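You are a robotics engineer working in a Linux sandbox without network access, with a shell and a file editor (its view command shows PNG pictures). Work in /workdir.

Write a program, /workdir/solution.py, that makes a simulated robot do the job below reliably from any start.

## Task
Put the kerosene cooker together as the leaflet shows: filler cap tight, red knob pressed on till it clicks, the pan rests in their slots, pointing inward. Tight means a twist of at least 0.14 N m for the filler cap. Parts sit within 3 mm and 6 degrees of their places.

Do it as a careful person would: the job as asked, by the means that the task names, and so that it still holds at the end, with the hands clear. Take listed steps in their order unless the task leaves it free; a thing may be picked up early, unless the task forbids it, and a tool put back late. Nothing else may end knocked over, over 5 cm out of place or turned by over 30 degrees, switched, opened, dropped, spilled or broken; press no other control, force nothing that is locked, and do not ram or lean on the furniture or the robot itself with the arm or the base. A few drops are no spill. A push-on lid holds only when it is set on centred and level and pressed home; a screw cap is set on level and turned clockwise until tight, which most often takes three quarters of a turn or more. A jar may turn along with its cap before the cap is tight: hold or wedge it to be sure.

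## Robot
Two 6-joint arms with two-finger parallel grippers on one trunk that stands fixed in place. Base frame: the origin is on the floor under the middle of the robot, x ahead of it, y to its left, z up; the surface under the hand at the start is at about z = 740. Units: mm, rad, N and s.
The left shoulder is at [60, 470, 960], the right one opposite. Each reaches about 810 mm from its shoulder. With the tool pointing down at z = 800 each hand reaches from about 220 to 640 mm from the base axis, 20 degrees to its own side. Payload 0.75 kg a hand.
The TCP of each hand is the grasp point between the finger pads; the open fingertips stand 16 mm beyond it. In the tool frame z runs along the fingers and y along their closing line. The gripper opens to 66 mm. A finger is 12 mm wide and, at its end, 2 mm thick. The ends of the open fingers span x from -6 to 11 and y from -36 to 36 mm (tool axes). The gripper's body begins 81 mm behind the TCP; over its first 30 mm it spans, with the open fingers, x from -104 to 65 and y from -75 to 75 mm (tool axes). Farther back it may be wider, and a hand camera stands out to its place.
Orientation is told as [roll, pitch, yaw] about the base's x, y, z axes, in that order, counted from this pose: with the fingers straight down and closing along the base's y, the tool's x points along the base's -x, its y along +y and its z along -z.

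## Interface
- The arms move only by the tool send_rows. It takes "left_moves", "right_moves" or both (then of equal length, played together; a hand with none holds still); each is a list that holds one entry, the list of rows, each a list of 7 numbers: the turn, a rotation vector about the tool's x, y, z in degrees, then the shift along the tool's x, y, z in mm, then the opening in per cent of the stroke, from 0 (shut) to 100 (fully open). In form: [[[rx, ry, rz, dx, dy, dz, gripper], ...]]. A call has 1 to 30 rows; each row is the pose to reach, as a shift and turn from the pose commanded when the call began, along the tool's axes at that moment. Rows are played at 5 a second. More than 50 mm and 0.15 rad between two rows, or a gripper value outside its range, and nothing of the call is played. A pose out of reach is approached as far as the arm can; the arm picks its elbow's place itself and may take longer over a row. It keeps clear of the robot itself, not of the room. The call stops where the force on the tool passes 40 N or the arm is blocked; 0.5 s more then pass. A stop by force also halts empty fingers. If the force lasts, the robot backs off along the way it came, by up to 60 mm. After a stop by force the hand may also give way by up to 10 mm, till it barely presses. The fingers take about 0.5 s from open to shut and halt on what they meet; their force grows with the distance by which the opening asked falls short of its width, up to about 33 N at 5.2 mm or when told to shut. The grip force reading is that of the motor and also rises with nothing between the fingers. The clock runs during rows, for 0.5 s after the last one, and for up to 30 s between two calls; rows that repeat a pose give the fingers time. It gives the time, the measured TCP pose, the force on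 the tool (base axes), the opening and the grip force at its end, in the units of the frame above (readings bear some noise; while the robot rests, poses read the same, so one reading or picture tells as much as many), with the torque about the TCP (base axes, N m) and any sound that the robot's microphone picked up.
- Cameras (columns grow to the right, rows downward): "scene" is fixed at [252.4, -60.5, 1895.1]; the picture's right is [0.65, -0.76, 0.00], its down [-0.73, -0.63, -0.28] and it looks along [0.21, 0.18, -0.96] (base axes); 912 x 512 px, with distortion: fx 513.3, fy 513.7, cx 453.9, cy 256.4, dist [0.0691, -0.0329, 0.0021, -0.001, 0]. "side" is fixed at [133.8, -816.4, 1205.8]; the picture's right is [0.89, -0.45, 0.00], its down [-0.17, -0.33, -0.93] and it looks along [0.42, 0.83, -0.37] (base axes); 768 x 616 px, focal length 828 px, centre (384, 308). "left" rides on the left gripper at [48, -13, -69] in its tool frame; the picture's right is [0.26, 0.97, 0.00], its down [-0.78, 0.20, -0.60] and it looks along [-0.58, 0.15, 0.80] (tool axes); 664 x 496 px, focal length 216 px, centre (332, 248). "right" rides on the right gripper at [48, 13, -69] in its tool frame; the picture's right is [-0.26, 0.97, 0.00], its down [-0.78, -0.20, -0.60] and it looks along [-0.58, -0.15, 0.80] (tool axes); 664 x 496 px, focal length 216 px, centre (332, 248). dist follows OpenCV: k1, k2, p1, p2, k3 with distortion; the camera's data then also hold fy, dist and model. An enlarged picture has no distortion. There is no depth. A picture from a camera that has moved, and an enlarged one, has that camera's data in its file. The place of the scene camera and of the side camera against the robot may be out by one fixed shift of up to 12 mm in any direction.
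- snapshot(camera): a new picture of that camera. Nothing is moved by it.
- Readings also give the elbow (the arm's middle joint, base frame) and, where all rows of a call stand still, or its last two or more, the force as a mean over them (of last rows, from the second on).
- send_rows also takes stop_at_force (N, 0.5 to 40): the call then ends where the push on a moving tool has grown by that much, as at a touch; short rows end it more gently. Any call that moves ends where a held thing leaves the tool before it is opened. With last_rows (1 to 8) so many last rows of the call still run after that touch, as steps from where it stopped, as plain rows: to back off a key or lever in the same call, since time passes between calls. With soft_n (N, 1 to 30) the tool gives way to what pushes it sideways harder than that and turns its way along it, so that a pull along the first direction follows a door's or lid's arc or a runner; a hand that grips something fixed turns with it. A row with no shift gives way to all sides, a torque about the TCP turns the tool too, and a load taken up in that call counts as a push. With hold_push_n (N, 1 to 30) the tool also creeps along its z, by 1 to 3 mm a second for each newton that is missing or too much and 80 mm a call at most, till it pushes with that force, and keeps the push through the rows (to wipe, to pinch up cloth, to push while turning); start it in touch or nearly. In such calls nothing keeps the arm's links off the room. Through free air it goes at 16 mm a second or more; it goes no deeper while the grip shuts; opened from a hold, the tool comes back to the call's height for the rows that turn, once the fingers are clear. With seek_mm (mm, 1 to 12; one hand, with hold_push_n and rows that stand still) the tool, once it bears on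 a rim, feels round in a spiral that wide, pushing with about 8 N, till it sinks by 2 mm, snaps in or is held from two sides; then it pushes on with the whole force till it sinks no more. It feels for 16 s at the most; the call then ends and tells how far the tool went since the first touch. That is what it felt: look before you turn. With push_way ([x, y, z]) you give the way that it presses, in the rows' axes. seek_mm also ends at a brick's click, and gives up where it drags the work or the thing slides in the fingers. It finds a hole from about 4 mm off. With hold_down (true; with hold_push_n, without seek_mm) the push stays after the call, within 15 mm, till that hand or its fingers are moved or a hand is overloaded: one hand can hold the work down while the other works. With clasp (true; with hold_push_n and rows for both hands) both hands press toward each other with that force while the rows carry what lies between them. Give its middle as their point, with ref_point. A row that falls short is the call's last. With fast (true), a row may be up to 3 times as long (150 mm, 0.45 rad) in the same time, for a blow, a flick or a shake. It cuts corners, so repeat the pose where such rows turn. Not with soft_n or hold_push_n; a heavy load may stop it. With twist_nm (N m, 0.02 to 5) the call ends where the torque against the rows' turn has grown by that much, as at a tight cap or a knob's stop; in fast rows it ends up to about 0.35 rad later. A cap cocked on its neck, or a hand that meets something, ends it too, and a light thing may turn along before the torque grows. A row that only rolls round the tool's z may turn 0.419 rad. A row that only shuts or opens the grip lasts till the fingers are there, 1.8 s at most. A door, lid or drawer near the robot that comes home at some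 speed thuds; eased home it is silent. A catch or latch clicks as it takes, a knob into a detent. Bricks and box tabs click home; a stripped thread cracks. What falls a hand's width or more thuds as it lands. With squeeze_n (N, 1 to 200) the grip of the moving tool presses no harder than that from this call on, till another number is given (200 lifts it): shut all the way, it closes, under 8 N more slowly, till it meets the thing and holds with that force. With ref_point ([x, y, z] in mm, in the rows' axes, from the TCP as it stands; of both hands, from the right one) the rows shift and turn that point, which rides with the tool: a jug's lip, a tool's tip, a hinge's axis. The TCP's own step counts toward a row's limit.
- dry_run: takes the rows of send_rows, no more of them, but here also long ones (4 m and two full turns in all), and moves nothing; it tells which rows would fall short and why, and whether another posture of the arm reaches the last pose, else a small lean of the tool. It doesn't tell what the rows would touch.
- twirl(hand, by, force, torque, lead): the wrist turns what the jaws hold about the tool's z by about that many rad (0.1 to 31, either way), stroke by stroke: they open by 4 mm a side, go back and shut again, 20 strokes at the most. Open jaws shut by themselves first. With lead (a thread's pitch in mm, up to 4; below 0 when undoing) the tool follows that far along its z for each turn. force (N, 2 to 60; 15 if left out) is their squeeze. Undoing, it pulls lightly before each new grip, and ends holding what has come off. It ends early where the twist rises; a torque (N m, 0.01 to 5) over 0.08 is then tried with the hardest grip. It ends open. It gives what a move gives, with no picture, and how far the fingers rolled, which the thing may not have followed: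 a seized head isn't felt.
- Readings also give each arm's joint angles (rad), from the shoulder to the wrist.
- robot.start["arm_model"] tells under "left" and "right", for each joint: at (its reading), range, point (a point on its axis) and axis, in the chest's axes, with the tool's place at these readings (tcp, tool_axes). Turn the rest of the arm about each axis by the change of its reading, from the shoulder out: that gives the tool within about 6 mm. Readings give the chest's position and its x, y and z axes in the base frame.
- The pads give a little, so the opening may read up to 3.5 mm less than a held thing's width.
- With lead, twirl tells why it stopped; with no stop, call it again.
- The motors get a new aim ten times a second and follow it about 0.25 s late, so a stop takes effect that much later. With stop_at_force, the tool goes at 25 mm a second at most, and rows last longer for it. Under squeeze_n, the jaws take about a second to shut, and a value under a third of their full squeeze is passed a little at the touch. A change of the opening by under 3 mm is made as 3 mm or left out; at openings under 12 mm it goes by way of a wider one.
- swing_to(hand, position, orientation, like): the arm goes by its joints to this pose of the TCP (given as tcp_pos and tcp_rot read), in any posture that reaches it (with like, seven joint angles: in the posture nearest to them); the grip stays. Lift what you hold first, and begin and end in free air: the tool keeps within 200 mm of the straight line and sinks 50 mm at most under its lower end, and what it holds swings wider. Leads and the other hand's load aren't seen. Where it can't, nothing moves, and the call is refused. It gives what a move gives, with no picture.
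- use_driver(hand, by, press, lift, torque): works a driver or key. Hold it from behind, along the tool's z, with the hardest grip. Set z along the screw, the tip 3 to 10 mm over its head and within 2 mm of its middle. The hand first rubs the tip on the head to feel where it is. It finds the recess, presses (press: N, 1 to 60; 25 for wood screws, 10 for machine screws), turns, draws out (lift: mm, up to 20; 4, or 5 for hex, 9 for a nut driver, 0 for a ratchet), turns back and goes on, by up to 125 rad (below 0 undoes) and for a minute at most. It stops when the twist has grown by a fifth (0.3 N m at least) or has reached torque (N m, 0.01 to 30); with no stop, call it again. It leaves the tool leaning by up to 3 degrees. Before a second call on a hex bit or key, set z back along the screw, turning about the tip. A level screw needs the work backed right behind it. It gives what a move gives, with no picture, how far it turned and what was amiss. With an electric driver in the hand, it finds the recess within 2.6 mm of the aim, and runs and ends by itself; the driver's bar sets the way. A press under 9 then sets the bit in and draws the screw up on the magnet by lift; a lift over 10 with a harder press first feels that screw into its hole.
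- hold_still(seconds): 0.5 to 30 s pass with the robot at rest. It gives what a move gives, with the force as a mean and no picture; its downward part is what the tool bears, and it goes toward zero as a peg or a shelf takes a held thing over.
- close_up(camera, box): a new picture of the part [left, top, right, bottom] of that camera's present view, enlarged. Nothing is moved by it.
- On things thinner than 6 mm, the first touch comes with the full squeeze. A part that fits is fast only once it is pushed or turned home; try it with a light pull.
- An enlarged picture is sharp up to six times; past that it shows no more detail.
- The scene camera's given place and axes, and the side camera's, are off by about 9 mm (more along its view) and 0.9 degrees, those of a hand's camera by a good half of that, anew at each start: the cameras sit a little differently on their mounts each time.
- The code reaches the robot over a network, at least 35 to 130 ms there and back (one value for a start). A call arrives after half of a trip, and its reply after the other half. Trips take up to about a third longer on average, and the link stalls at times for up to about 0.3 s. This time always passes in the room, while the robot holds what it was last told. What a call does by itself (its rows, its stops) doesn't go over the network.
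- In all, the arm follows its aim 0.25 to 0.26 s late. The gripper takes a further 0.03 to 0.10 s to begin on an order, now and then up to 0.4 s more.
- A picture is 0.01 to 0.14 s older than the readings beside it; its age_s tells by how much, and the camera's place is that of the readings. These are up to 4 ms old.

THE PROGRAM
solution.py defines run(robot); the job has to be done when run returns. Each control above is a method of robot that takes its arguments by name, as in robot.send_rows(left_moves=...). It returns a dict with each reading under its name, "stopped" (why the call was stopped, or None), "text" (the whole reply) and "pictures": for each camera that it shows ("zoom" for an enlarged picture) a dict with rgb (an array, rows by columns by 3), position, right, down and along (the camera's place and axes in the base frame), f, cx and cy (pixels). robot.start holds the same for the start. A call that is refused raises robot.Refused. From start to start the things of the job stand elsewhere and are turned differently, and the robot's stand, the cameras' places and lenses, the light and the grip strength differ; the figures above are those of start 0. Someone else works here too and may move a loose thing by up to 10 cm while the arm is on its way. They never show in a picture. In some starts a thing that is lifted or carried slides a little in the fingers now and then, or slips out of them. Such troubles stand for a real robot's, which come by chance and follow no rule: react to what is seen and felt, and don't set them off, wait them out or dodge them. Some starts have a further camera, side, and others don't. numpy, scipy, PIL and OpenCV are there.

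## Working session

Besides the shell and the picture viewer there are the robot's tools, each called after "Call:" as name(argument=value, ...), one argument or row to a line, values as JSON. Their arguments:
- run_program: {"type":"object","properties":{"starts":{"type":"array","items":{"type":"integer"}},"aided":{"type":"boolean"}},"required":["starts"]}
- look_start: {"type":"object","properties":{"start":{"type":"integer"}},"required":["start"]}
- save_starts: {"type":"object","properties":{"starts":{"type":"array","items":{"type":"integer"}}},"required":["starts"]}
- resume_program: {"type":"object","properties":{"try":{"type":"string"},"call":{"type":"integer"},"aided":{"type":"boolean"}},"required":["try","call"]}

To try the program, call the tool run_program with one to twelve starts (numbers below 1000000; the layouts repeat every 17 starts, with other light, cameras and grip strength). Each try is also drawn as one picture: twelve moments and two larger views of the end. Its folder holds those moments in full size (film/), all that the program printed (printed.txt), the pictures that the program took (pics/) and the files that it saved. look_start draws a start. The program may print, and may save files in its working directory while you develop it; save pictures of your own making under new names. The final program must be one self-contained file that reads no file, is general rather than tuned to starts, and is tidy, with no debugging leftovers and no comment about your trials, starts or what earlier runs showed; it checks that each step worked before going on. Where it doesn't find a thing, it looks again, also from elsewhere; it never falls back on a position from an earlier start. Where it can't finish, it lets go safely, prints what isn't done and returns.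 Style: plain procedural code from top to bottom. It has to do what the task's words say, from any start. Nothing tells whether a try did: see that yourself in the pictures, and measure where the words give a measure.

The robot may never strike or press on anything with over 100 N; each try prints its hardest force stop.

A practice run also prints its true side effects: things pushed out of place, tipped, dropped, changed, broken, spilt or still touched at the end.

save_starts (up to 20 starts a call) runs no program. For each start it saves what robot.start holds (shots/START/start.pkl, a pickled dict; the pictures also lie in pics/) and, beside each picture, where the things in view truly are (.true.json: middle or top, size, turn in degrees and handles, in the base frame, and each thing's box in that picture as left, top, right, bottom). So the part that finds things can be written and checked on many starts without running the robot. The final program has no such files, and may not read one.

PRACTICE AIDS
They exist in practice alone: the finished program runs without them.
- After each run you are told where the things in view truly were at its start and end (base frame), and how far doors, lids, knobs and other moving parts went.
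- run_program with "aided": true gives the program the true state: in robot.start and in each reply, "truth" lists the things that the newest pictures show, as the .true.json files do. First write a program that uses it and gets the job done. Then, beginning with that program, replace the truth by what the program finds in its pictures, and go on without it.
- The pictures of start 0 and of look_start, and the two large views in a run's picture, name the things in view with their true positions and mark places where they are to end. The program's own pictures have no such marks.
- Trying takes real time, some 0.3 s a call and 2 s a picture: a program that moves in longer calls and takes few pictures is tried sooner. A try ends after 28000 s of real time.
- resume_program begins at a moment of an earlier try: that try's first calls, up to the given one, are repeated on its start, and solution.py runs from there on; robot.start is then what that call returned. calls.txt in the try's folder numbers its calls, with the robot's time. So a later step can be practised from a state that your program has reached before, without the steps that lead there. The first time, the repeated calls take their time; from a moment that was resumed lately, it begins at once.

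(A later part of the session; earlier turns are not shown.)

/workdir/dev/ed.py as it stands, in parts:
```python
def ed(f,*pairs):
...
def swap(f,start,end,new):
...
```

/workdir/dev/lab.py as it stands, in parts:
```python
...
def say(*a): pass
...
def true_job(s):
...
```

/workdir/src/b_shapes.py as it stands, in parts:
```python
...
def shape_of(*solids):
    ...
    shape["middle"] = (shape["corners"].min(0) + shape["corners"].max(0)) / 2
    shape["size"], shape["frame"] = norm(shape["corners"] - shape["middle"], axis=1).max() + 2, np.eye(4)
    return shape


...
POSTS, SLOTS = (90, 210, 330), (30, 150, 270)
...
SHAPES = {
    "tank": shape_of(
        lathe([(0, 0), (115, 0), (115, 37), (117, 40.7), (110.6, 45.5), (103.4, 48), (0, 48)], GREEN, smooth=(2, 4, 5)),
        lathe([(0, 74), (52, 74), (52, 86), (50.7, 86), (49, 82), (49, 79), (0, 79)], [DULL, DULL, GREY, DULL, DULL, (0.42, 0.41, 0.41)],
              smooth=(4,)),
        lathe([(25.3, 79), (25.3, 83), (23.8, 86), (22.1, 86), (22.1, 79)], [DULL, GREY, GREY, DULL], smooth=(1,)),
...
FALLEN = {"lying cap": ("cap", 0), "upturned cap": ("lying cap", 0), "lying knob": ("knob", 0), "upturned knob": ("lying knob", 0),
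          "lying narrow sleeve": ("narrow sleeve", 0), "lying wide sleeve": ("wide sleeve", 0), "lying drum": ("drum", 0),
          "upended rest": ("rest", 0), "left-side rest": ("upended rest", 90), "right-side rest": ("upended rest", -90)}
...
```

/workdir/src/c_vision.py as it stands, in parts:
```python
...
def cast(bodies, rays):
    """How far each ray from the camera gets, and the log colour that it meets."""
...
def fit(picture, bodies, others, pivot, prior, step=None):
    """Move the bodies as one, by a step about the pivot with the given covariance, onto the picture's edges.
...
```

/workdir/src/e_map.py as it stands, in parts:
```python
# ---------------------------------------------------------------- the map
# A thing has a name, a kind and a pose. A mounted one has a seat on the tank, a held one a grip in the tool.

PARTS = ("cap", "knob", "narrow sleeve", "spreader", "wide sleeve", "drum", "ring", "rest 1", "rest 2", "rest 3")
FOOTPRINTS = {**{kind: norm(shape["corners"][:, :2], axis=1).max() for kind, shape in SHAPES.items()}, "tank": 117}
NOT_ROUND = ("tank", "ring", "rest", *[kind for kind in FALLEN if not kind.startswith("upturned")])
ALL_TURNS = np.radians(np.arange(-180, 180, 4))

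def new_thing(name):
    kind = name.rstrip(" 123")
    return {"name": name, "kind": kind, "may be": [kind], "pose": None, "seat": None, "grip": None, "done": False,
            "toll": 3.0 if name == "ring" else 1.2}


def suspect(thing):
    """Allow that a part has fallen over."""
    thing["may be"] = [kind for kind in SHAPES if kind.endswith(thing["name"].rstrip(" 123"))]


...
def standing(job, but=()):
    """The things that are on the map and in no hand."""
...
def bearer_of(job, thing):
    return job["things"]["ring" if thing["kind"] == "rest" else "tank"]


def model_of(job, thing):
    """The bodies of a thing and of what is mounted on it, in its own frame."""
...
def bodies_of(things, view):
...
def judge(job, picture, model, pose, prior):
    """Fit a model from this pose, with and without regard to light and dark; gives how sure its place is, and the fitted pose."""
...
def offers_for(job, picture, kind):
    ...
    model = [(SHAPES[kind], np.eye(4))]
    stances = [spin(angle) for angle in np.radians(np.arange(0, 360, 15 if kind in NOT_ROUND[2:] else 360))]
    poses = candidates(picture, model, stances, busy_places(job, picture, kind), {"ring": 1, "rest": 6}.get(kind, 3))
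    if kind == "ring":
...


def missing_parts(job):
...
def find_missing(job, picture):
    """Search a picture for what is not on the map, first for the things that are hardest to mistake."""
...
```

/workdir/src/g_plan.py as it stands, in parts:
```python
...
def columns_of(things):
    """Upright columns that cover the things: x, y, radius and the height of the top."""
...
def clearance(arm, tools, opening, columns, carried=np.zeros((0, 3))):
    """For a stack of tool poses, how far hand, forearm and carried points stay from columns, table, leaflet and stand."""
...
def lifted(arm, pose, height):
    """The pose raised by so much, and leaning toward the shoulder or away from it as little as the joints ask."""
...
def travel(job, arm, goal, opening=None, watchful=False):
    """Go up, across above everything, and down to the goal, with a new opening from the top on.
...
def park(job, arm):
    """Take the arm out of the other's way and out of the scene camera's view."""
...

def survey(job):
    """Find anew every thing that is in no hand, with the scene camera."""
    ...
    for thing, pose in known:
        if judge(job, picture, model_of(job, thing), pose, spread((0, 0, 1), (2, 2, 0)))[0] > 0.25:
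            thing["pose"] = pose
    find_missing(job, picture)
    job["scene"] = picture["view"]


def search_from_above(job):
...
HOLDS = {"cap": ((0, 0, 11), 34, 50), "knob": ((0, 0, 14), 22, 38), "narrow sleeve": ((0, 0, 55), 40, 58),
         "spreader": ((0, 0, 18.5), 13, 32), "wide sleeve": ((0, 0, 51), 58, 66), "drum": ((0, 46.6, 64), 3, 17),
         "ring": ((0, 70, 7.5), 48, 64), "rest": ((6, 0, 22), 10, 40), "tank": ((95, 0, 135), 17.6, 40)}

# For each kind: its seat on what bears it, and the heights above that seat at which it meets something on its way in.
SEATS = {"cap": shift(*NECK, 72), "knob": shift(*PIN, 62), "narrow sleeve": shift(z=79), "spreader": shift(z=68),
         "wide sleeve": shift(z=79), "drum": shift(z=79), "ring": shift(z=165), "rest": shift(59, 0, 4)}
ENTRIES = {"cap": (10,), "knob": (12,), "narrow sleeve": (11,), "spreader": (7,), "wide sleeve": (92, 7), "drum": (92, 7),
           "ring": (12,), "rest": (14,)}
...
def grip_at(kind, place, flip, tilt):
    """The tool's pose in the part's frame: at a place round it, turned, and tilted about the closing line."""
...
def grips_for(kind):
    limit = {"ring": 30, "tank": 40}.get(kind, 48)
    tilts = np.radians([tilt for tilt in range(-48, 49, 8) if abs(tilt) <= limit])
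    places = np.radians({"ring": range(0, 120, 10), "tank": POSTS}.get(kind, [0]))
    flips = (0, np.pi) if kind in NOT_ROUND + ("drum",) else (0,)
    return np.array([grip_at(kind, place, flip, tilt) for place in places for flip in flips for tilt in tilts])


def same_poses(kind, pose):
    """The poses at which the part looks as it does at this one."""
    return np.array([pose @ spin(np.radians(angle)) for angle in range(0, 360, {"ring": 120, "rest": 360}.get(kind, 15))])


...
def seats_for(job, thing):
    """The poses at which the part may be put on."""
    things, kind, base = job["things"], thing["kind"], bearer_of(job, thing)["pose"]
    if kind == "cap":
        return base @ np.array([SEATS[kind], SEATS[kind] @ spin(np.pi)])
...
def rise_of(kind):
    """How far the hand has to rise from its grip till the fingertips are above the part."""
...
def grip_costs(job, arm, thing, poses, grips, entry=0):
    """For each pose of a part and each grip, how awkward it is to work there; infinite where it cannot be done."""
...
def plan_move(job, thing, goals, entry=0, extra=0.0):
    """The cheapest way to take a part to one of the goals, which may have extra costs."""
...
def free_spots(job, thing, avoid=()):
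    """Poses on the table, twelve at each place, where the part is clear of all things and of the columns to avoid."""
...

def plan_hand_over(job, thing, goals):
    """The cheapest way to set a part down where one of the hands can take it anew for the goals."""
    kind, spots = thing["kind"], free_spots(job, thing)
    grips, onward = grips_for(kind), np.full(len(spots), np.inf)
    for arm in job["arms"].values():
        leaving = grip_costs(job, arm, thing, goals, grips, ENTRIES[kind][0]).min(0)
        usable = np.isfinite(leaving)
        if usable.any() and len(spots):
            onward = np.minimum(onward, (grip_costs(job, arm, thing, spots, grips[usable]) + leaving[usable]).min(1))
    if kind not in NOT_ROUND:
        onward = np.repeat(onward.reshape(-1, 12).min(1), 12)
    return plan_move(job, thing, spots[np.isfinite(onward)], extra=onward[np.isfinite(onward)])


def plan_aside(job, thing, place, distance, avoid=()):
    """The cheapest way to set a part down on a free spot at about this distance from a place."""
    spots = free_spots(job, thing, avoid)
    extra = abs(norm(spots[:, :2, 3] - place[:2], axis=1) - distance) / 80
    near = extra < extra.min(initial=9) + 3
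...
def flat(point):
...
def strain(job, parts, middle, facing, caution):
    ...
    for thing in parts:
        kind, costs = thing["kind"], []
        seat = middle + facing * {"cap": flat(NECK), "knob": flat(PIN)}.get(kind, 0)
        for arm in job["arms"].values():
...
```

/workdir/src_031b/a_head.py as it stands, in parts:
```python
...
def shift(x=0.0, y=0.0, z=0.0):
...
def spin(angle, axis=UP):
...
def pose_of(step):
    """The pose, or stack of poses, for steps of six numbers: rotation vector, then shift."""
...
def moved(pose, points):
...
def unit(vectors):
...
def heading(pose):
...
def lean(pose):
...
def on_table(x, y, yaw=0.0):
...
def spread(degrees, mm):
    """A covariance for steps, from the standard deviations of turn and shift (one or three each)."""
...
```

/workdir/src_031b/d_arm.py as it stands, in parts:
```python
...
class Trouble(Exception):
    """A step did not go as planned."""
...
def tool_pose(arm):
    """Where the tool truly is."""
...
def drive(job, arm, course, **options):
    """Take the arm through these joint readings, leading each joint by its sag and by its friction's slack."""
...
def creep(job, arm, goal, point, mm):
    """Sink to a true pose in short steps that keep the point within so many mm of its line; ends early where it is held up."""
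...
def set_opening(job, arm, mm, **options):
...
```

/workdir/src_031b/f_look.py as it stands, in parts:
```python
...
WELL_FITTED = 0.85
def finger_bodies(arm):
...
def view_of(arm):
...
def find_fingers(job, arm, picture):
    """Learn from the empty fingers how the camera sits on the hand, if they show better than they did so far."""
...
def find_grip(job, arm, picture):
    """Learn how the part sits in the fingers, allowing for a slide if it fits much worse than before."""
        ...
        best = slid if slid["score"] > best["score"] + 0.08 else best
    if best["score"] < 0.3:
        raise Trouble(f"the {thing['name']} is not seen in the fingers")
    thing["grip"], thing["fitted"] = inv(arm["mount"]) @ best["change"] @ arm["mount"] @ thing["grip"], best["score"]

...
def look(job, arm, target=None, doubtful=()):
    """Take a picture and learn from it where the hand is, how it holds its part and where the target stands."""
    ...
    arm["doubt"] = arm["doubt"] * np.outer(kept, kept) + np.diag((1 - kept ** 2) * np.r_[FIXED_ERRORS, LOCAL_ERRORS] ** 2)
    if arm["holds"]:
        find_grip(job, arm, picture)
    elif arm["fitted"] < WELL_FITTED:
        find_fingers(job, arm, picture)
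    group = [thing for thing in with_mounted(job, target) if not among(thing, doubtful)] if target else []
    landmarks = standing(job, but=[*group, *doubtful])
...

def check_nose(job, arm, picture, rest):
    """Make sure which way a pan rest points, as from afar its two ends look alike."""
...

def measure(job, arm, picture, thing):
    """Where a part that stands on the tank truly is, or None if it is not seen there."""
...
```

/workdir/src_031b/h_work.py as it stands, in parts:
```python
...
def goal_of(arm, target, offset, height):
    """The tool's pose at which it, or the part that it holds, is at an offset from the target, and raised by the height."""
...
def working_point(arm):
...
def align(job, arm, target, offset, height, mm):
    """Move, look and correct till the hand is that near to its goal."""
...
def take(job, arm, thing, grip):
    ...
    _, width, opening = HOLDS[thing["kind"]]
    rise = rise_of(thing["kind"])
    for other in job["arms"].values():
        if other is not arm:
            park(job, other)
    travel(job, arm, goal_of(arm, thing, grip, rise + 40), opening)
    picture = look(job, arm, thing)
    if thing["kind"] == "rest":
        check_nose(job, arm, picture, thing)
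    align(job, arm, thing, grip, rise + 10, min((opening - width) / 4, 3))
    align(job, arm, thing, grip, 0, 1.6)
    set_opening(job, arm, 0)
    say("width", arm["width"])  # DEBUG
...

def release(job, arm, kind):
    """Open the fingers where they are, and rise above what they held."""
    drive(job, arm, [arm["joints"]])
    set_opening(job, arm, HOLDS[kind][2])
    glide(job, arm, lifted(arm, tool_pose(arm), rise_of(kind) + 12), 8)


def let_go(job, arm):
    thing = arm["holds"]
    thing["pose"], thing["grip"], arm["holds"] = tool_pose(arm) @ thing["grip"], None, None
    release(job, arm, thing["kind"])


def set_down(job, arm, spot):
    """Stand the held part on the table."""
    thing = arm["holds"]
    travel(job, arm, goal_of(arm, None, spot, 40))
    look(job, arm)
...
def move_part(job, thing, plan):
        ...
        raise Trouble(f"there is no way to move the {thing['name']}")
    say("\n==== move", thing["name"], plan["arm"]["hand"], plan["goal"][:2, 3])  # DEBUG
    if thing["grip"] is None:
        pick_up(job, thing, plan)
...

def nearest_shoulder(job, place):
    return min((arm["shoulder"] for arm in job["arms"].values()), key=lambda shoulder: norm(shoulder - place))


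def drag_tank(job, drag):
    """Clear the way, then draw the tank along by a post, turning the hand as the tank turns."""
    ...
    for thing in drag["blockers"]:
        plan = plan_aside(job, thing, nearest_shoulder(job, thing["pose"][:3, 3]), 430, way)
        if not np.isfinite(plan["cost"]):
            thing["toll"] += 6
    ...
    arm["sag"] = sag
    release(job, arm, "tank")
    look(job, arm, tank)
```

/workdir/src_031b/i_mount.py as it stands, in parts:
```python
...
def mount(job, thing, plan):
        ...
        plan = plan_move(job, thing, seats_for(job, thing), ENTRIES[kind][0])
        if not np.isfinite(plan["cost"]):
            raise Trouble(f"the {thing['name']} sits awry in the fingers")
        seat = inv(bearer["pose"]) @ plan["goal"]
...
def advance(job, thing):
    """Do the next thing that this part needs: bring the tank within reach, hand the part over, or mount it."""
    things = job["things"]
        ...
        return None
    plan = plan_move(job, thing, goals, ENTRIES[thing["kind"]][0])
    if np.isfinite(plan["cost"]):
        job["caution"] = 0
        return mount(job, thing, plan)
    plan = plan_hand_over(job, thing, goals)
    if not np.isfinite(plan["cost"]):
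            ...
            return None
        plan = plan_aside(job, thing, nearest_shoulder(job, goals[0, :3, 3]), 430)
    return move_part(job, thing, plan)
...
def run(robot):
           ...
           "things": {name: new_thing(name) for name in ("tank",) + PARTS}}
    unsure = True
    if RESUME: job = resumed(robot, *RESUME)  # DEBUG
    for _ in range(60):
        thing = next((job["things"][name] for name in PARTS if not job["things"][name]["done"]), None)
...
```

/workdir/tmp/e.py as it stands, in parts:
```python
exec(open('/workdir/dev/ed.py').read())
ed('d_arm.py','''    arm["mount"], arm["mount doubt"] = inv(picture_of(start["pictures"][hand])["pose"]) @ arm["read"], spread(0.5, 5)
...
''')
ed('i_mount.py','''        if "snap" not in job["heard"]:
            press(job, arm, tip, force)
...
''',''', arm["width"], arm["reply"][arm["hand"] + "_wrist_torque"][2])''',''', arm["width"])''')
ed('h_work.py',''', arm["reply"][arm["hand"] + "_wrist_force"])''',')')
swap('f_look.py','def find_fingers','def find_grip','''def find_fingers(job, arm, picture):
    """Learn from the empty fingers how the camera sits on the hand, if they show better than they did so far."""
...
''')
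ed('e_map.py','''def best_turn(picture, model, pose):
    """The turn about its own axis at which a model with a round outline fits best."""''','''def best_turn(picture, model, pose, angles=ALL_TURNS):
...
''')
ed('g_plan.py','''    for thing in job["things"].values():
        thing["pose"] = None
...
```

```bash
cd /workdir; grep -a -h -o "==== mount [a-z]* [a-z0-9 ]* [0-9.]* tilt [0-9]*" runs/031_*/said.txt runs/029_*/said.txt | awk '{k=$3; a[k]=a[k]" "$NF} END{for(k in a) print k,a[k]}'
python3 - <<'E'
exec(open('/workdir/dev/ed.py').read())
ed('e_map.py',
'''NOT_ROUND = ("tank", "ring", "rest", *[kind for kind in FALLEN if not kind.startswith("upturned")])
''','''OBLONG = ("rest", *[kind for kind in FALLEN if "upturned" not in kind])
NOT_ROUND = ("tank", "ring", *OBLONG)
''',
'''kind in NOT_ROUND[2:]''','''kind in OBLONG''',
'''    return {"name": name, "kind": kind, "may be": [kind], "pose": None,''','''    return {"name": name, "upright": kind, "kind": kind, "may be": [kind], "pose": None,''',
'''if kind.endswith(thing["name"].rstrip(" 123"))]''','''if kind.endswith(thing["upright"])]''',
'''"ring" if thing["kind"] == "rest" else "tank"''','''"ring" if thing["upright"] == "rest" else "tank"''',
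'''# A thing has a name, a kind and a pose. A mounted one has a seat on the tank, a held one a grip in the tool.
''','''# A thing has a name, a kind and a pose, and till it has been inspected a list of the kinds that it may be.
# A mounted one has a seat on the tank, a held one a grip in the tool.
''')
swap('f_look.py','def check_nose','def measure','')
ed('f_look.py','''    if best["score"] < 0.3:
        raise''','''    if best["score"] < 0.3:
        thing["fitted"] = None
        raise''',
'''    if arm["holds"]:
        find_grip(job, arm, picture)
    elif arm["fitted"] < WELL_FITTED:
        find_fingers(job, arm, picture)
''','''    if arm["holds"] and arm["holds"]["fitted"] is not None:
        find_grip(job, arm, picture)
    if not arm["holds"] and arm["fitted"] < WELL_FITTED:
        find_fingers(job, arm, picture)
''')
ed('g_plan.py',
'''        if judge(job, picture, model_of(job, thing), pose, spread((0, 0, 1), (2, 2, 0)))[0] > 0.25:
            thing["pose"] = pose
    find_missing(job, picture)
''','''        if judge(job, picture, model_of(job, thing), pose, spread((0, 0, 1), (2, 2, 0)))[0] > 0.25:
            thing["pose"] = pose
    for thing in missing_parts(job) if job["scene"] is not None else ():
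        suspect(thing)
    find_missing(job, picture)
''',
'''def survey(job):''','''def park_other(job, arm):
    for other in job["arms"].values():
        if other is not arm:
            park(job, other)


def nearest_arm(job, place):
    return min(job["arms"].values(), key=lambda arm: norm(arm["shoulder"] - place))


def viewpoint(job, arm, thing, turn):
    """The lowest pose of the tool, turned aside by so much, from which its camera has a free view of a thing."""
    middle = moved(thing["pose"], SHAPES[thing["kind"]]["middle"])
    beside = shift(*middle) @ spin(np.angle(flat(middle - arm["shoulder"])) + turn) @ shift(-35) @ spin(np.pi, (0, 1, 0))
    for height in range(90, 270, 20):
        tool = lifted(arm, beside, height)
        view = arm["mount"] @ inv(tool)
        sight = moved(view, [middle])
        if (cast(bodies_of(standing(job, but=[thing]), view), unit(sight))[0][0] > norm(sight)
                and clearance(arm, tool[None], 66, columns_of(standing(job)))[0] > 25):
            break
    return tool


def inspect(job, thing):
    """Where it is in doubt how a part lies on the table, look from two sides; the guess that explains most edges wins."""
    if thing["seat"] is not None or not set(thing["may be"]) & set(OBLONG):
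        return
    arm, gains, fits = nearest_arm(job, thing["pose"][:3, 3]), 0, []
    guesses = [(kind, thing["pose"] @ spin(np.radians(angle)))
               for kind in thing["may be"] for angle in range(0, 360, 30 if kind in OBLONG else 360)]
    park_other(job, arm)
    for turn in (-0.75, 0.75):
        travel(job, arm, viewpoint(job, arm, thing, turn), 66)
        picture, view = look(job, arm, doubtful=[thing]), view_of(arm)
        others = finger_bodies(arm) + bodies_of(standing(job, but=[thing]), view)
        results = [fit(picture, [(SHAPES[kind], view @ pose)], others, view @ pose, spread((0, 0, 12 * (kind in OBLONG)), (7, 7, 1.5)))
                   for kind, pose in guesses]
        gains += np.array([result["length"].sum() * (result["score"] - 0.4) for result in results])
        fits.append(results)
    kind, pose = guesses[gains.argmax()]
    best = max((results[gains.argmax()] for results in fits), key=lambda result: result["score"] * result["length"].sum())
    say("\\nINSPECT", thing["name"], kind, "%.2f" % best["score"], best["step"] * (57, 57, 57, 1, 1, 1), [(guesses[i][0], i, round(gains[i])) for i in np.argsort(-gains)[:4]])  # DEBUG
    if best["score"] < 0.36:
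        thing["pose"] = None
        raise Trouble(f"the {thing['name']} is not where it seemed to be")
    thing["kind"], thing["pose"], thing["may be"] = kind, pose @ pose_of(best["step"] * (0, 0, 1, 1, 1, 0)), []


def survey(job):''',
'''"rest": ((6, 0, 22), 10, 40), "tank": ((95, 0, 135), 17.6, 40)}
''','''"rest": ((6, 0, 22), 10, 40), "tank": ((95, 0, 135), 17.6, 40),
         "lying cap": ((2, 0, 17), 34, 50), "upturned cap": ((0, 0, 10.5), 34, 50), "lying knob": ((2, 0, 10.5), 21, 38),
         "upturned knob": ((0, 0, 11), 21, 38), "lying narrow sleeve": ((15, 0, 20), 40, 58), "lying wide sleeve": ((14, 0, 29), 58, 66),
         "lying drum": ((29, 46.4, 44), 3, 20), "upended rest": ((2, 0, 25), 10, 34), "left-side rest": ((-9, 0, 9), 35, 52),
         "right-side rest": ((-9, 0, 9), 35, 52)}
''',
'''    limit = {"ring": 30, "tank": 40}.get(kind, 48)
    tilts = np.radians([tilt for tilt in range(-48, 49, 8) if abs(tilt) <= limit])
    places = np.radians({"ring": range(0, 120, 10), "tank": POSTS}.get(kind, [0]))
    flips = (0, np.pi) if kind in NOT_ROUND + ("drum",) else (0,)
    return np.array([grip_at(kind, place, flip, tilt) for place in places for flip in flips for tilt in tilts])
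''','''    limit = {"ring": 24, "drum": 32, "tank": 40}.get(kind, 56 if kind in FALLEN else 48)
    tilts, places = np.radians(range(-limit, limit + 1, 8)), np.radians({"ring": range(0, 120, 10), "tank": POSTS}.get(kind, [0]))
    flips = (0, np.pi) if kind in (*NOT_ROUND, *FALLEN, "drum") else (0,)
    grips = np.array([grip_at(kind, place, flip, tilt) for place in places for flip in flips for tilt in tilts])
    return grips[grips[:, 0, 2] < -0.7] if kind == "lying drum" else grips
''',
'''    return np.array([pose @ spin(np.radians(angle)) for angle in range(0, 360, {"ring": 120, "rest": 360}.get(kind, 15))])
''','''    step = 120 if kind == "ring" else 15 if kind not in OBLONG else 180 if kind.endswith(("sleeve", "drum")) else 360
    return np.array([pose @ spin(np.radians(angle)) for angle in range(0, 360, step)])
''',
'''    things, kind, base = job["things"], thing["kind"], bearer_of(job, thing)["pose"]
''','''    things, kind, base = job["things"], thing["upright"], bearer_of(job, thing)["pose"]
''',
'''    """The cheapest way to set a part down where one of the hands can take it anew for the goals."""
    kind, spots = thing["kind"], free_spots(job, thing)
    grips, onward = grips_for(kind), np.full(len(spots), np.inf)
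    for arm in job["arms"].values():
        leaving = grip_costs(job, arm, thing, goals, grips, ENTRIES[kind][0]).min(0)
        usable = np.isfinite(leaving)
        if usable.any() and len(spots):
            onward = np.minimum(onward, (grip_costs(job, arm, thing, spots, grips[usable]) + leaving[usable]).min(1))
    if kind not in NOT_ROUND:
        onward = np.repeat(onward.reshape(-1, 12).min(1), 12)
    return plan_move(job, thing, spots[np.isfinite(onward)], extra=onward[np.isfinite(onward)])
''','''    """The cheapest way to set a part down where one of the hands can take it anew for the goals.

    A fallen part gets a quarter turn on the way; if it needs another, the next grip must be a slanting one.
    """
    then = dict(thing, kind=FALLEN[thing["kind"]][0]) if thing["kind"] in FALLEN else thing
    kind, spots = then["kind"], free_spots(job, then)
    grips, onward = grips_for(kind), np.full(len(spots), np.inf)
    for arm in job["arms"].values():
        leaving = (np.where(grips[:, 0, 2] < -0.6, 0, np.inf) if kind in FALLEN
                   else grip_costs(job, arm, then, goals, grips, ENTRIES[kind][0]).min(0))
        usable = np.isfinite(leaving)
        if usable.any() and len(spots):
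            onward = np.minimum(onward, (grip_costs(job, arm, then, spots, grips[usable]) + leaving[usable]).min(1))
    if kind not in NOT_ROUND:
        onward = np.repeat(onward.reshape(-1, 12).min(1), 12)
    return plan_move(job, thing, spots[np.isfinite(onward)] @ inv(SHAPES[thing["kind"]]["tip"]), extra=onward[np.isfinite(onward)])
''',
'''        kind, costs = thing["kind"], []
''','''        kind, costs = thing["upright"], []
''')
ed('b_shapes.py','''    shape["size"], shape["frame"] = norm(shape["corners"] - shape["middle"], axis=1).max() + 2, np.eye(4)
    return shape
''','''    return dict(shape, size=norm(shape["corners"] - shape["middle"], axis=1).max() + 2, frame=np.eye(4), tip=np.eye(4))
''')
ed('h_work.py',
'''    rise = rise_of(thing["kind"])
    for other in job["arms"].values():
        if other is not arm:
            park(job, other)
    travel(job, arm, goal_of(arm, thing, grip, rise + 40), opening)
    picture = look(job, arm, thing)
    if thing["kind"] == "rest":
        check_nose(job, arm, picture, thing)
    align(job, arm, thing, grip, rise + 10, min((opening - width) / 4, 3))
    align(job, arm, thing, grip, 0, 1.6)
''','''    ready, rise = (grip @ shift(z=-30), 0) if thing["kind"] == "lying drum" else (grip, rise_of(thing["kind"]) + 10)
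    park_other(job, arm)
    travel(job, arm, goal_of(arm, thing, ready, rise + 30), opening)
    look(job, arm, thing)
    align(job, arm, thing, ready, rise, min((opening - width) / 4, 3))
    align(job, arm, thing, grip, 0, 1.6)
''',
'''def let_go(job, arm):
    thing = arm["holds"]
    thing["pose"], thing["grip"], arm["holds"] = tool_pose(arm) @ thing["grip"], None, None
    release(job, arm, thing["kind"])


''','',
'''    thing = arm["holds"]
    travel(job, arm, goal_of(arm, None, spot, 40))
    look(job, arm)
    align(job, arm, None, spot, 12, 4)
    creep(job, arm, goal_of(arm, None, spot, -2), working_point(arm), 4)
    let_go(job, arm)
    thing["pose"] = on_table(*thing["pose"][:2, 3], heading(thing["pose"]))
    look(job, arm, thing)
''','''    thing, kind = arm["holds"], arm["holds"]["kind"]
    travel(job, arm, goal_of(arm, None, spot, 45))
    look(job, arm)
    align(job, arm, None, spot, 20 if thing["fitted"] is None else 12, 4)
    creep(job, arm, goal_of(arm, None, spot, -2), working_point(arm), 4)
    pose, thing["grip"], arm["holds"] = tool_pose(arm) @ thing["grip"], None, None
    if lean(spot) > 1:
        pose, thing["kind"] = pose @ SHAPES[kind]["tip"], FALLEN[kind][0]
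        suspect(thing)
    thing["pose"] = on_table(*pose[:2, 3], heading(pose))
    release(job, arm, HOLDS[kind][2], thing["kind"])
    look(job, arm, thing)
''',
'''def release(job, arm, kind):
    """Open the fingers where they are, and rise above what they held."""
    drive(job, arm, [arm["joints"]])
    set_opening(job, arm, HOLDS[kind][2])
''','''def release(job, arm, opening, kind):
    """Open the fingers where they are, and rise above the kind of thing that they held."""
    drive(job, arm, [arm["joints"]])
    set_opening(job, arm, opening)
''',
'''    release(job, arm, "tank")''','''    release(job, arm, HOLDS["tank"][2], "tank")''',
'''def nearest_shoulder(job, place):
    return min((arm["shoulder"] for arm in job["arms"].values()), key=lambda shoulder: norm(shoulder - place))


''','',
'''        plan = plan_aside(job, thing, nearest_shoulder(job, thing["pose"][:3, 3]), 430, way)
''','''        inspect(job, thing)
        plan = plan_aside(job, thing, nearest_arm(job, thing["pose"][:3, 3])["shoulder"], 430, way)
''',
'''say("\\n==== move", thing["name"], plan["arm"]["hand"], plan["goal"][:2, 3])''','''say("\\n==== move", thing["name"], thing["kind"], plan["arm"]["hand"], plan["goal"][:2, 3], "%.1f" % plan["cost"], "lean %.0f" % np.degrees(lean(plan["goal"])), "tilt %.0f" % np.degrees(np.arccos(min(1, -plan["grip"][2, 2]))))''')
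ed('i_mount.py','''    release(job, arm, kind)''','''    release(job, arm, HOLDS[kind][2], kind)''',
'''    plan = plan_move(job, thing, goals, ENTRIES[thing["kind"]][0])
    if np.isfinite(plan["cost"]):
        job["caution"] = 0
        return mount(job, thing, plan)
''','''    inspect(job, thing)
    if thing["kind"] not in FALLEN:
        plan = plan_move(job, thing, goals, ENTRIES[thing["kind"]][0])
        if np.isfinite(plan["cost"]):
            job["caution"] = 0
            return mount(job, thing, plan)
''',
'''nearest_shoulder(job, goals[0, :3, 3])''','''nearest_arm(job, goals[0, :3, 3])["shoulder"]''',
'''            unsure = True
            if debug_stop''','''            unsure = True
            suspect(thing)
            if debug_stop''',
'''bring the tank within reach, hand the part over, or mount it.''','''bring the tank within reach, right the part or hand it over, or mount it.''')
E
cat > tmp/st3.py <<'E'
# planner: can fallen parts be righted from random places?
exec(open('/workdir/dev/lab.py').read())
rng=np.random.default_rng(1)
for kind in FALLEN:
    line=''; t0=time.time()
    for s in rng.integers(0,17,6):
        job=true_job(s); T=job['things']; T['tank']['pose']=on_table(440,0,np.pi); base=[k for k in PARTS if kind.endswith(k.rstrip(' 123'))][0]; th=T[base]
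        for t in T.values():
            if t['kind']!='tank' and norm(t['pose'][:2,3]-(440,0))<170+FOOTPRINTS[t['kind']]: t['pose']=None
        if th['upright']=='rest': T['ring']['pose']=T['tank']['pose']@SEATS['ring']; T['ring']['seat']=SEATS['ring']
        th['kind']=kind; th['pose']=None
        while True:
            P=on_table(rng.uniform(280,680),rng.uniform(-480,480),rng.uniform(0,7))
            if all(norm(P[:2,3]-c[:2])>c[2]+FOOTPRINTS[kind]+10 for c in columns_of(standing(job))): break
        th['pose']=P; line+='\n   %s %.0f:'%(P[:2,3].round(),np.degrees(heading(P)))
        for i in range(4):
            if th['kind'] not in FALLEN: break
            plan=plan_hand_over(job,th,seats_for(job,th)); tag='turn'
            if not np.isfinite(plan['cost']):
                plan=plan_aside(job,th,nearest_arm(job,th['pose'][:3,3])['shoulder'],430); tag='ASIDE'
            if not np.isfinite(plan['cost']): line+=' STUCK'; break
            line+=' %s %s %.1f t%.0f %s'%(tag,plan['arm']['hand'][0],plan['cost'],np.degrees(np.arccos(-plan['grip'][2,2])),plan['goal'][:2,3].round())
            g=plan['goal']
            if lean(g)>1: g=g@SHAPES[th['kind']]['tip']; th['kind']=FALLEN[th['kind']][0]
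            th['pose']=g
    print(kind,'%.0fs'%(time.time()-t0),line)
E
python3 tmp/st3.py
```

```text
drum  40 24 24 24 0 0 16 0 24 0 24 16 0 0 0 0 0 0
narrow  16 8 8 16 0 16 8 8 24 48 0 0 0 16 16 8 8 24 24 48 0
cap  0 0 0 0 0 0 0 0 0 0 0 0 0 0 0 0 0 0 0 0 0 0 0 0 0
rest  16 0 24 0 0 24 0 16 0 0 8 8 16 8 8 0 16 16 0 0 16 8 0 0 24 0 0 16 0 0 16 0 32 24 0 0 24 0 0 16 8 0 0 24
spreader  40 16 16 16 0 0 16 8 24 8 0 16 8 8 16 32 0
ring  0 0 0 0 0 0 0 0 0 0 0 0 0 0 0 0 0 0
wide  24 32 16 24 8 0 16 8 24 0 32 16 16 16 16 32
knob  0 0 0 16 40 24 0 16 32 0 16 0 0 16 0 32 0 0 0 0
lying cap 18s 
   [611. -87.] -140: ASIDE r 4.1 t32 [ 320. -138.] ASIDE r 0.8 t0 [ 320. -138.] ASIDE r 0.6 t0 [ 320. -138.] ASIDE r 0.6 t0 [ 320. -138.]
   [412. 277.] 122: ASIDE l 0.5 t0 [480. 390.] ASIDE l 0.3 t0 [480. 390.] ASIDE l 0.3 t0 [480. 390.] ASIDE l 0.3 t0 [480. 390.]
   [ 461. -351.] 162: ASIDE r 0.7 t0 [ 480. -522.] ASIDE r 0.5 t0 [ 480. -522.] ASIDE r 0.5 t0 [ 480. -522.] ASIDE r 0.5 t0 [ 480. -522.]
   [665. 216.] -143: STUCK
   [ 486. -369.] -110: ASIDE r 1.3 t0 [ 480. -522.] ASIDE r 0.3 t0 [ 480. -522.] ASIDE r 0.3 t0 [ 480. -522.] ASIDE r 0.3 t0 [ 480. -522.]
   [591. 108.] 8: STUCK
upturned cap 13s 
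   [305. 136.] -18: turn l 6.0 t40 [524. 446.] turn l 6.3 t48 [383. 486.]
   [ 517. -230.] -23: turn r 6.0 t48 [ 396. -530.] ASIDE r 0.5 t0 [ 480. -522.] ASIDE r 0.3 t0 [ 480. -522.] ASIDE r 0.3 t0 [ 480. -522.]
   [339. 307.] -86: turn l 6.3 t40 [524. 478.] turn l 6.6 t40 [608. 471.]
   [625. 361.] -171: turn l 6.0 t48 [404. 478.] turn l 6.2 t48 [511. 279.]
   [568. 322.] 113: turn l 6.0 t48 [404. 478.] turn l 6.2 t48 [511. 279.]
   [366. 134.] -37: turn l 6.3 t40 [524. 446.] turn l 6.3 t48 [383. 486.]
lying knob 35s 
   [638. -74.] -124: turn r 5.7 t48 [ 351. -517.]
   [290. 167.] 9: turn l 6.0 t40 [400. 475.]
   [611. 370.] -95: ASIDE l 1.0 t0 [480. 390.] turn l 6.0 t40 [565. 303.]
   [ 346. -120.] 127: STUCK
   [ 557. -309.] 159: turn r 5.7 t40 [ 605. -513.]
   [ 282. -228.] 169: ASIDE r 0.9 t0 [ 320. -138.] ASIDE r 0.7 t0 [ 320. -138.] ASIDE r 0.7 t0 [ 320. -138.] ASIDE r 0.7 t0 [ 320. -138.]
upturned knob 25s 
   [570. 148.] 173: turn l 6.6 t40 [480. 497.] turn l 5.4 t48 [349. 486.]
   [627. 127.] -35: turn l 6.1 t48 [320. 497.] turn l 5.4 t40 [565. 303.]
   [ 678. -247.] 103: turn r 7.8 t48 [ 360. -437.] turn r 5.4 t40 [ 440. -533.]
   [ 559. -356.] 151: turn r 6.1 t48 [ 366. -512.] turn r 5.3 t40 [ 605. -513.]
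   [448. 158.] -177: turn l 6.2 t48 [354. 236.] turn l 5.5 t40 [485. 303.]
   [ 324. -285.] 114: turn r 6.2 t48 [ 360. -437.] turn r 5.4 t40 [ 440. -533.]
lying narrow sleeve 29s 
   [584.  93.] 8: STUCK
   [ 475. -276.] 53: ASIDE r 0.5 t0 [ 480. -378.] ASIDE r 0.3 t0 [ 480. -378.] ASIDE r 0.3 t0 [ 480. -378.] ASIDE r 0.3 t0 [ 480. -378.]
   [666. -94.] 118: STUCK
   [530. 186.] -151: ASIDE l 0.8 t0 [440. 246.] ASIDE l 0.6 t0 [440. 246.] ASIDE l 0.6 t0 [440. 246.] ASIDE l 0.6 t0 [440. 246.]
   [360. 469.] -56: turn l 6.4 t40 [480. 322.]
   [ 642. -464.] 122: ASIDE r 1.6 t0 [ 480. -522.] turn r 7.3 t40 [ 650. -505.]
lying wide sleeve 7s 
   [ 331. -266.] -135: turn r 8.7 t40 [ 360. -493.]
   [435. 280.] -117: turn l 6.7 t48 [291. 486.]
   [618. 421.] 9: ASIDE l 0.8 t0 [480. 486.] turn l 7.2 t40 [614. 461.]
   [452. 178.] 63: turn l 6.9 t48 [295. 357.]
   [ 434. -461.] 33: turn r 8.4 t40 [ 655. -497.]
   [ 610. -421.] 37: turn r 8.3 t40 [ 291. -522.]
lying drum 9s 
   [630. -78.] 33: STUCK
   [651. 117.] 47: STUCK
   [548. 185.] 66: turn l 6.5 t48 [318. 366.]
   [667. -40.] -24: STUCK
   [ 528. -240.] 160: STUCK
   [659. 143.] -125: STUCK
upended rest 18s 
   [335. 464.] 1: turn l 6.8 t40 [536. 459.]
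   [ 426. -424.] -103: turn r 6.4 t48 [ 369. -522.]
   [ 299. -414.] 32: ASIDE r 1.3 t0 [ 480. -522.] turn r 6.5 t48 [ 344. -495.]
   [ 387. -208.] -29: turn r 6.8 t56 [ 449. -522.]
   [ 613. -309.] -109: STUCK
   [645.  15.] 122: STUCK
left-side rest 23s 
   [ 613. -430.] -28: ASIDE r 1.2 t0 [ 520. -522.] ASIDE r 1.2 t0 [ 520. -522.] ASIDE r 1.2 t0 [ 520. -522.] ASIDE r 1.2 t0 [ 520. -522.]
   [605. 407.] -94: turn l 6.7 t40 [482. 482.] turn l 6.9 t40 [576. 321.]
   [ 451. -362.] 27: STUCK
   [557. 320.] 143: ASIDE l 0.3 t0 [480. 390.] ASIDE l 0.3 t0 [480. 390.] ASIDE l 0.3 t0 [480. 390.] ASIDE l 0.3 t0 [480. 390.]
   [658. 300.] 33: ASIDE l 3.1 t24 [480. 438.] ASIDE l 0.5 t0 [480. 342.] ASIDE l 0.5 t0 [480. 342.] ASIDE l 0.5 t0 [480. 342.]
   [606. -32.] 110: STUCK
right-side rest 24s 
   [ 538. -212.] -75: ASIDE r 1.0 t0 [ 480. -426.] ASIDE r 0.9 t0 [ 480. -426.] ASIDE r 0.9 t0 [ 480. -426.] ASIDE r 0.9 t0 [ 480. -426.]
   [ 367. -171.] -143: ASIDE r 3.9 t16 [ 480. -522.] ASIDE r 0.5 t0 [ 480. -522.] ASIDE r 0.5 t0 [ 480. -522.] ASIDE r 0.5 t0 [ 480. -522.]
   [ 317. -278.] 38: turn r 6.2 t40 [ 440. -469.] turn r 6.4 t48 [ 600. -395.]
   [ 563. -184.] -154: ASIDE r 1.8 t8 [ 480. -378.] ASIDE r 0.7 t0 [ 480. -378.] ASIDE r 0.6 t0 [ 480. -378.] ASIDE r 0.6 t0 [ 480. -378.]
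   [469. 288.] -102: turn l 6.0 t48 [478. 490.] turn l 6.8 t40 [560. 311.]
   [647. 342.] 89: STUCK
```

```bash
cd /workdir; python3 - <<'E'
exec(open('/workdir/dev/ed.py').read())
ed('g_plan.py',
'''def plan_hand_over(job, thing, goals):
    """The cheapest way to set a part down where one of the hands can take it anew for the goals.

    A fallen part gets a quarter turn on the way; if it needs another, the next grip must be a slanting one.
    """
    then = dict(thing, kind=FALLEN[thing["kind"]][0]) if thing["kind"] in FALLEN else thing
    kind, spots = then["kind"], free_spots(job, then)
''','''def plan_hand_over(job, thing, goals, kind):
    """The cheapest way to set a part down, as it lies or turned into the given kind, where a hand can take it anew.

    That next grip must serve for the goals, or else slant enough for another quarter turn.
    """
    then = thing if kind == thing["kind"] else dict(thing, kind=kind)
    spots = free_spots(job, then)
''',
'''    return plan_move(job, thing, spots[np.isfinite(onward)] @ inv(SHAPES[thing["kind"]]["tip"]), extra=onward[np.isfinite(onward)])
''','''    if then is not thing:
        spots = spots @ inv(SHAPES[thing["kind"]]["tip"])
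    return plan_move(job, thing, spots[np.isfinite(onward)], extra=onward[np.isfinite(onward)])
''')
ed('b_shapes.py',''', frame=np.eye(4), tip=np.eye(4))''',''', frame=np.eye(4))''')
swap('i_mount.py','''    if thing["kind"] not in FALLEN:
        plan = plan_move(''','''    if not np.isfinite(plan["cost"]):
        job["caution"] += 1''','''    if thing["kind"] in FALLEN:
        plan = plan_hand_over(job, thing, goals, FALLEN[thing["kind"]][0])
    else:
        plan = plan_move(job, thing, goals, ENTRIES[thing["kind"]][0])
        if np.isfinite(plan["cost"]):
            job["caution"] = 0
            return mount(job, thing, plan)
    if not np.isfinite(plan["cost"]):
        plan = plan_hand_over(job, thing, goals, thing["kind"])
''')
s=open('/workdir/tmp/st3.py').read()
s=s.replace("seats_for(job,th)); tag='turn'","seats_for(job,th),FALLEN[th['kind']][0]); tag='turn'\n            if not np.isfinite(plan['cost']): plan=plan_hand_over(job,th,seats_for(job,th),th['kind']); tag='shift'")
s=s.replace("if t['kind']!='tank' and norm(t['pose'][:2,3]-(440,0))<170+FOOTPRINTS[t['kind']]:","if t['kind']!='tank' and (PARTS.index(t['name'])<PARTS.index(base) or norm(t['pose'][:2,3]-(440,0))<170+FOOTPRINTS[t['kind']]):")
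open('/workdir/tmp/st3.py','w').write(s)
E
python3 tmp/st3.py
```

```text
lying cap 20s 
   [611. -87.] -140: shift r 5.7 t32 [ 400. -522.] turn r 7.6 t48 [335. 158.]
   [412. 277.] 122: shift l 2.3 t0 [400. 486.] turn l 6.2 t40 [529. 309.]
   [ 461. -351.] 162: shift r 2.4 t0 [ 600. -522.] shift r 2.2 t0 [ 600. -522.] shift r 2.2 t0 [ 600. -522.] shift r 2.2 t0 [ 600. -522.]
   [665. 216.] -143: STUCK
   [ 486. -369.] -110: shift r 3.0 t0 [ 600. -522.] shift r 2.1 t0 [ 600. -522.] shift r 2.1 t0 [ 600. -522.] shift r 2.1 t0 [ 600. -522.]
   [591. 108.] 8: STUCK
upturned cap 16s 
   [305. 136.] -18: turn l 6.0 t40 [524. 446.] turn l 6.3 t48 [383. 486.]
   [ 517. -230.] -23: turn r 6.0 t48 [ 396. -530.] shift r 2.1 t0 [ 440. -522.] shift r 1.9 t0 [ 440. -522.] shift r 1.9 t0 [ 440. -522.]
   [339. 307.] -86: turn l 6.3 t40 [524. 478.] turn l 6.6 t40 [608. 471.]
   [625. 361.] -171: turn l 6.0 t48 [404. 478.] turn l 6.2 t48 [511. 279.]
   [568. 322.] 113: turn l 6.0 t48 [404. 478.] turn l 6.2 t48 [511. 279.]
   [366. 134.] -37: turn l 6.3 t40 [524. 446.] turn l 6.3 t48 [383. 486.]
lying knob 32s 
   [638. -74.] -124: turn r 5.7 t48 [ 351. -517.]
   [290. 167.] 9: turn l 6.0 t40 [400. 475.]
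   [611. 370.] -95: shift l 2.7 t0 [440. 486.] turn l 5.3 t40 [525. 303.]
   [ 346. -120.] 127: STUCK
   [ 557. -309.] 159: turn r 5.7 t40 [ 605. -513.]
   [ 282. -228.] 169: shift r 2.5 t0 [ 360. -522.] turn r 5.4 t40 [ 325. -243.]
upturned knob 28s 
   [570. 148.] 173: turn l 6.6 t40 [480. 497.] turn l 5.4 t48 [349. 486.]
   [627. 127.] -35: turn l 6.1 t48 [320. 497.] turn l 5.4 t40 [565. 303.]
   [ 678. -247.] 103: turn r 7.8 t48 [ 320. -485.] turn r 5.4 t40 [ 440. -533.]
   [ 559. -356.] 151: turn r 6.1 t48 [ 366. -512.] turn r 5.3 t40 [ 605. -513.]
   [448. 158.] -177: turn l 6.2 t48 [354. 236.] turn l 5.5 t40 [485. 303.]
   [ 324. -285.] 114: turn r 6.2 t48 [ 320. -485.] turn r 5.4 t40 [ 440. -533.]
lying narrow sleeve 21s 
   [584.  93.] 8: STUCK
   [ 475. -276.] 53: shift r 2.0 t0 [ 400. -474.] turn r 6.2 t40 [ 650. -505.]
   [666. -94.] 118: STUCK
   [530. 186.] -151: shift l 2.6 t0 [400. 246.] turn l 6.5 t40 [310. 469.]
   [360. 469.] -56: turn l 6.4 t40 [480. 322.]
   [ 642. -464.] 122: shift r 3.1 t0 [ 360. -522.] turn r 6.3 t40 [ 530. -505.]
lying wide sleeve 15s 
   [ 331. -266.] -135: turn r 8.6 t40 [ 600. -205.]
   [435. 280.] -117: turn l 6.7 t48 [291. 486.]
   [ 294. -301.] -89: turn r 6.8 t40 [ 535. -497.]
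   [ 508. -328.] 22: shift r 2.1 t0 [ 400. -474.] turn r 6.7 t40 [ 655. -449.]
   [ 567. -215.] 54: shift r 2.5 t0 [ 360. -522.] turn r 6.7 t40 [ 655. -497.]
   [ 298. -312.] 77: turn r 6.8 t40 [ 360. -551.]
lying drum 12s 
   [ 520. -230.] 106: turn r 6.4 t48 [ 312. -426.]
   [ 395. -386.] -63: turn r 6.2 t48 [ 544. -564.]
   [ 434. -461.] 33: turn r 6.1 t48 [ 688. -282.]
   [ 634. -176.] 9: STUCK
   [ 610. -421.] 37: STUCK
   [665. 243.] 136: STUCK
upended rest 28s 
   [630. -78.] 33: shift r 7.0 t32 [ 480. -426.] turn r 6.4 t40 [ 413. -266.]
   [651. 117.] 47: STUCK
   [603. 275.] 7: shift l 2.9 t8 [440. 486.] turn l 6.8 t40 [576. 411.]
   [548. 185.] 66: turn l 7.6 t40 [536. 465.]
   [ 290. -417.] 27: turn r 6.3 t40 [ 464. -405.]
   [538. 429.] 140: shift l 2.1 t0 [520. 342.] turn l 6.9 t40 [576. 513.]
left-side rest 16s 
   [667. -40.] -24: STUCK
   [ 302. -110.] -135: STUCK
   [ 528. -240.] 160: turn r 5.9 t40 [ 440. -479.] turn r 6.4 t40 [ 504. -255.]
   [659. 143.] -125: STUCK
   [ 306. -430.] 85: turn r 5.8 t40 [ 402. -286.] turn r 6.3 t40 [ 464. -495.]
   [335. 464.] 1: turn l 5.8 t40 [440. 481.] turn l 6.8 t40 [576. 411.]
right-side rest 32s 
   [ 299. -414.] 32: turn r 5.8 t40 [ 398. -278.] turn r 6.3 t40 [ 464. -495.]
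   [ 387. -208.] -29: turn r 5.8 t40 [ 440. -469.] turn r 6.3 t40 [ 504. -255.]
   [ 578. -358.] -37: shift r 2.1 t0 [ 440. -474.] turn r 5.8 t40 [ 398. -278.] turn r 6.3 t40 [ 464. -495.]
   [ 613. -309.] -109: turn r 5.9 t48 [ 320. -469.] turn r 6.3 t40 [ 504. -399.]
   [ 359. -246.] -162: shift r 2.2 t0 [ 360. -330.] turn r 5.8 t40 [ 440. -469.] turn r 6.3 t40 [ 504. -255.]
   [365. 267.] 111: shift l 2.5 t0 [520. 486.] turn l 5.9 t48 [315. 486.] turn l 6.8 t40 [536. 459.]
```

```bash
cd /workdir; sed -n '/^def plan_hand_over/,/^def plan_aside/p' src/g_plan.py; sed -n '/^def advance/,$p' src/i_mount.py
```

```text
def plan_hand_over(job, thing, goals, kind):
    """The cheapest way to set a part down, as it lies or turned into the given kind, where a hand can take it anew.

    That next grip must serve for the goals, or else slant enough for another quarter turn.
    """
    then = thing if kind == thing["kind"] else dict(thing, kind=kind)
    spots = free_spots(job, then)
    grips, onward = grips_for(kind), np.full(len(spots), np.inf)
    for arm in job["arms"].values():
        leaving = (np.where(grips[:, 0, 2] < -0.6, 0, np.inf) if kind in FALLEN
                   else grip_costs(job, arm, then, goals, grips, ENTRIES[kind][0]).min(0))
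        usable = np.isfinite(leaving)
        if usable.any() and len(spots):
            onward = np.minimum(onward, (grip_costs(job, arm, then, spots, grips[usable]) + leaving[usable]).min(1))
    if kind not in NOT_ROUND:
        onward = np.repeat(onward.reshape(-1, 12).min(1), 12)
    if then is not thing:
        spots = spots @ inv(SHAPES[thing["kind"]]["tip"])
    return plan_move(job, thing, spots[np.isfinite(onward)], extra=onward[np.isfinite(onward)])


def plan_aside(job, thing, place, distance, avoid=()):
def advance(job, thing):
    """Do the next thing that this part needs: bring the tank within reach, right the part or hand it over, or mount it."""
    things = job["things"]
    stage = PARTS[:6] if thing["name"] in PARTS[:6] else PARTS[6:]
    if things["ring"]["seat"] is None:
        drag = plan_drag(job, [things[name] for name in stage if not things[name]["done"]], job["caution"])
        if drag:
            return drag_tank(job, drag)
    goals = seats_for(job, thing)
    if thing["kind"] == "ring" and job["caution"] < 3 and not slots_in_reach(job, goals[0]):
        job["caution"] += 1
        return None
    inspect(job, thing)
    if thing["kind"] in FALLEN:
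        plan = plan_hand_over(job, thing, goals, FALLEN[thing["kind"]][0])
    else:
        plan = plan_move(job, thing, goals, ENTRIES[thing["kind"]][0])
        if np.isfinite(plan["cost"]):
            job["caution"] = 0
            return mount(job, thing, plan)
    if not np.isfinite(plan["cost"]):
        plan = plan_hand_over(job, thing, goals, thing["kind"])
    if not np.isfinite(plan["cost"]):
        job["caution"] += 1
        if job["caution"] < 3:
            return None
        plan = plan_aside(job, thing, nearest_arm(job, goals[0, :3, 3])["shoulder"], 430)
    return move_part(job, thing, plan)


def free_hands(job):
    """Stand on the table what the hands still hold, and open them."""
    for arm in job["arms"].values():
        thing, arm["sag"] = arm["holds"], np.zeros(6)
        if thing and holds_firmly(arm, thing):
            move_part(job, thing, plan_aside(job, thing, (tool_pose(arm) @ thing["grip"])[:3, 3], 0))
        elif thing:
            thing["pose"] = thing["grip"] = arm["holds"] = None
        if arm["opening"] == 0:
            set_opening(job, arm, arm["width"] + 16)


def take_stock(job, thing):
    """Free the hands and find everything anew, from above too if something is hidden."""
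    free_hands(job)
    survey(job)
    search_from_above(job)
    for needed in (job["things"]["tank"], thing):
        if needed["pose"] is None:
            raise Trouble(f"the {needed['name']} is not to be found")


def run(robot):
    robot = Logged(robot)  # DEBUG
    job = {"robot": robot, "scene": None, "heard": "", "caution": 0, "arms": {hand: new_arm(robot.start, hand) for hand in HANDS},
           "things": {name: new_thing(name) for name in ("tank",) + PARTS}}
    unsure = True
    if RESUME: job = resumed(robot, *RESUME)  # DEBUG
    for _ in range(60):
        thing = next((job["things"][name] for name in PARTS if not job["things"][name]["done"]), None)
        if thing is None:
            break
        try:
            if unsure or thing["pose"] is None:
                take_stock(job, thing)
            checkpoint(job); robot.save()  # DEBUG
            unsure = False
            advance(job, thing)
        except (Trouble, robot.Refused) as trouble:
            print(f"{thing['name']}: {trouble}")
            say("\nTROUBLE", robot.n, trouble)  # DEBUG
            unsure = True
            suspect(thing)
            if debug_stop(job): return  # DEBUG
    for arm in job["arms"].values():
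        park(job, arm)
    robot.save()  # DEBUG
    print("not done:", [name for name in PARTS if not job["things"][name]["done"]])
```

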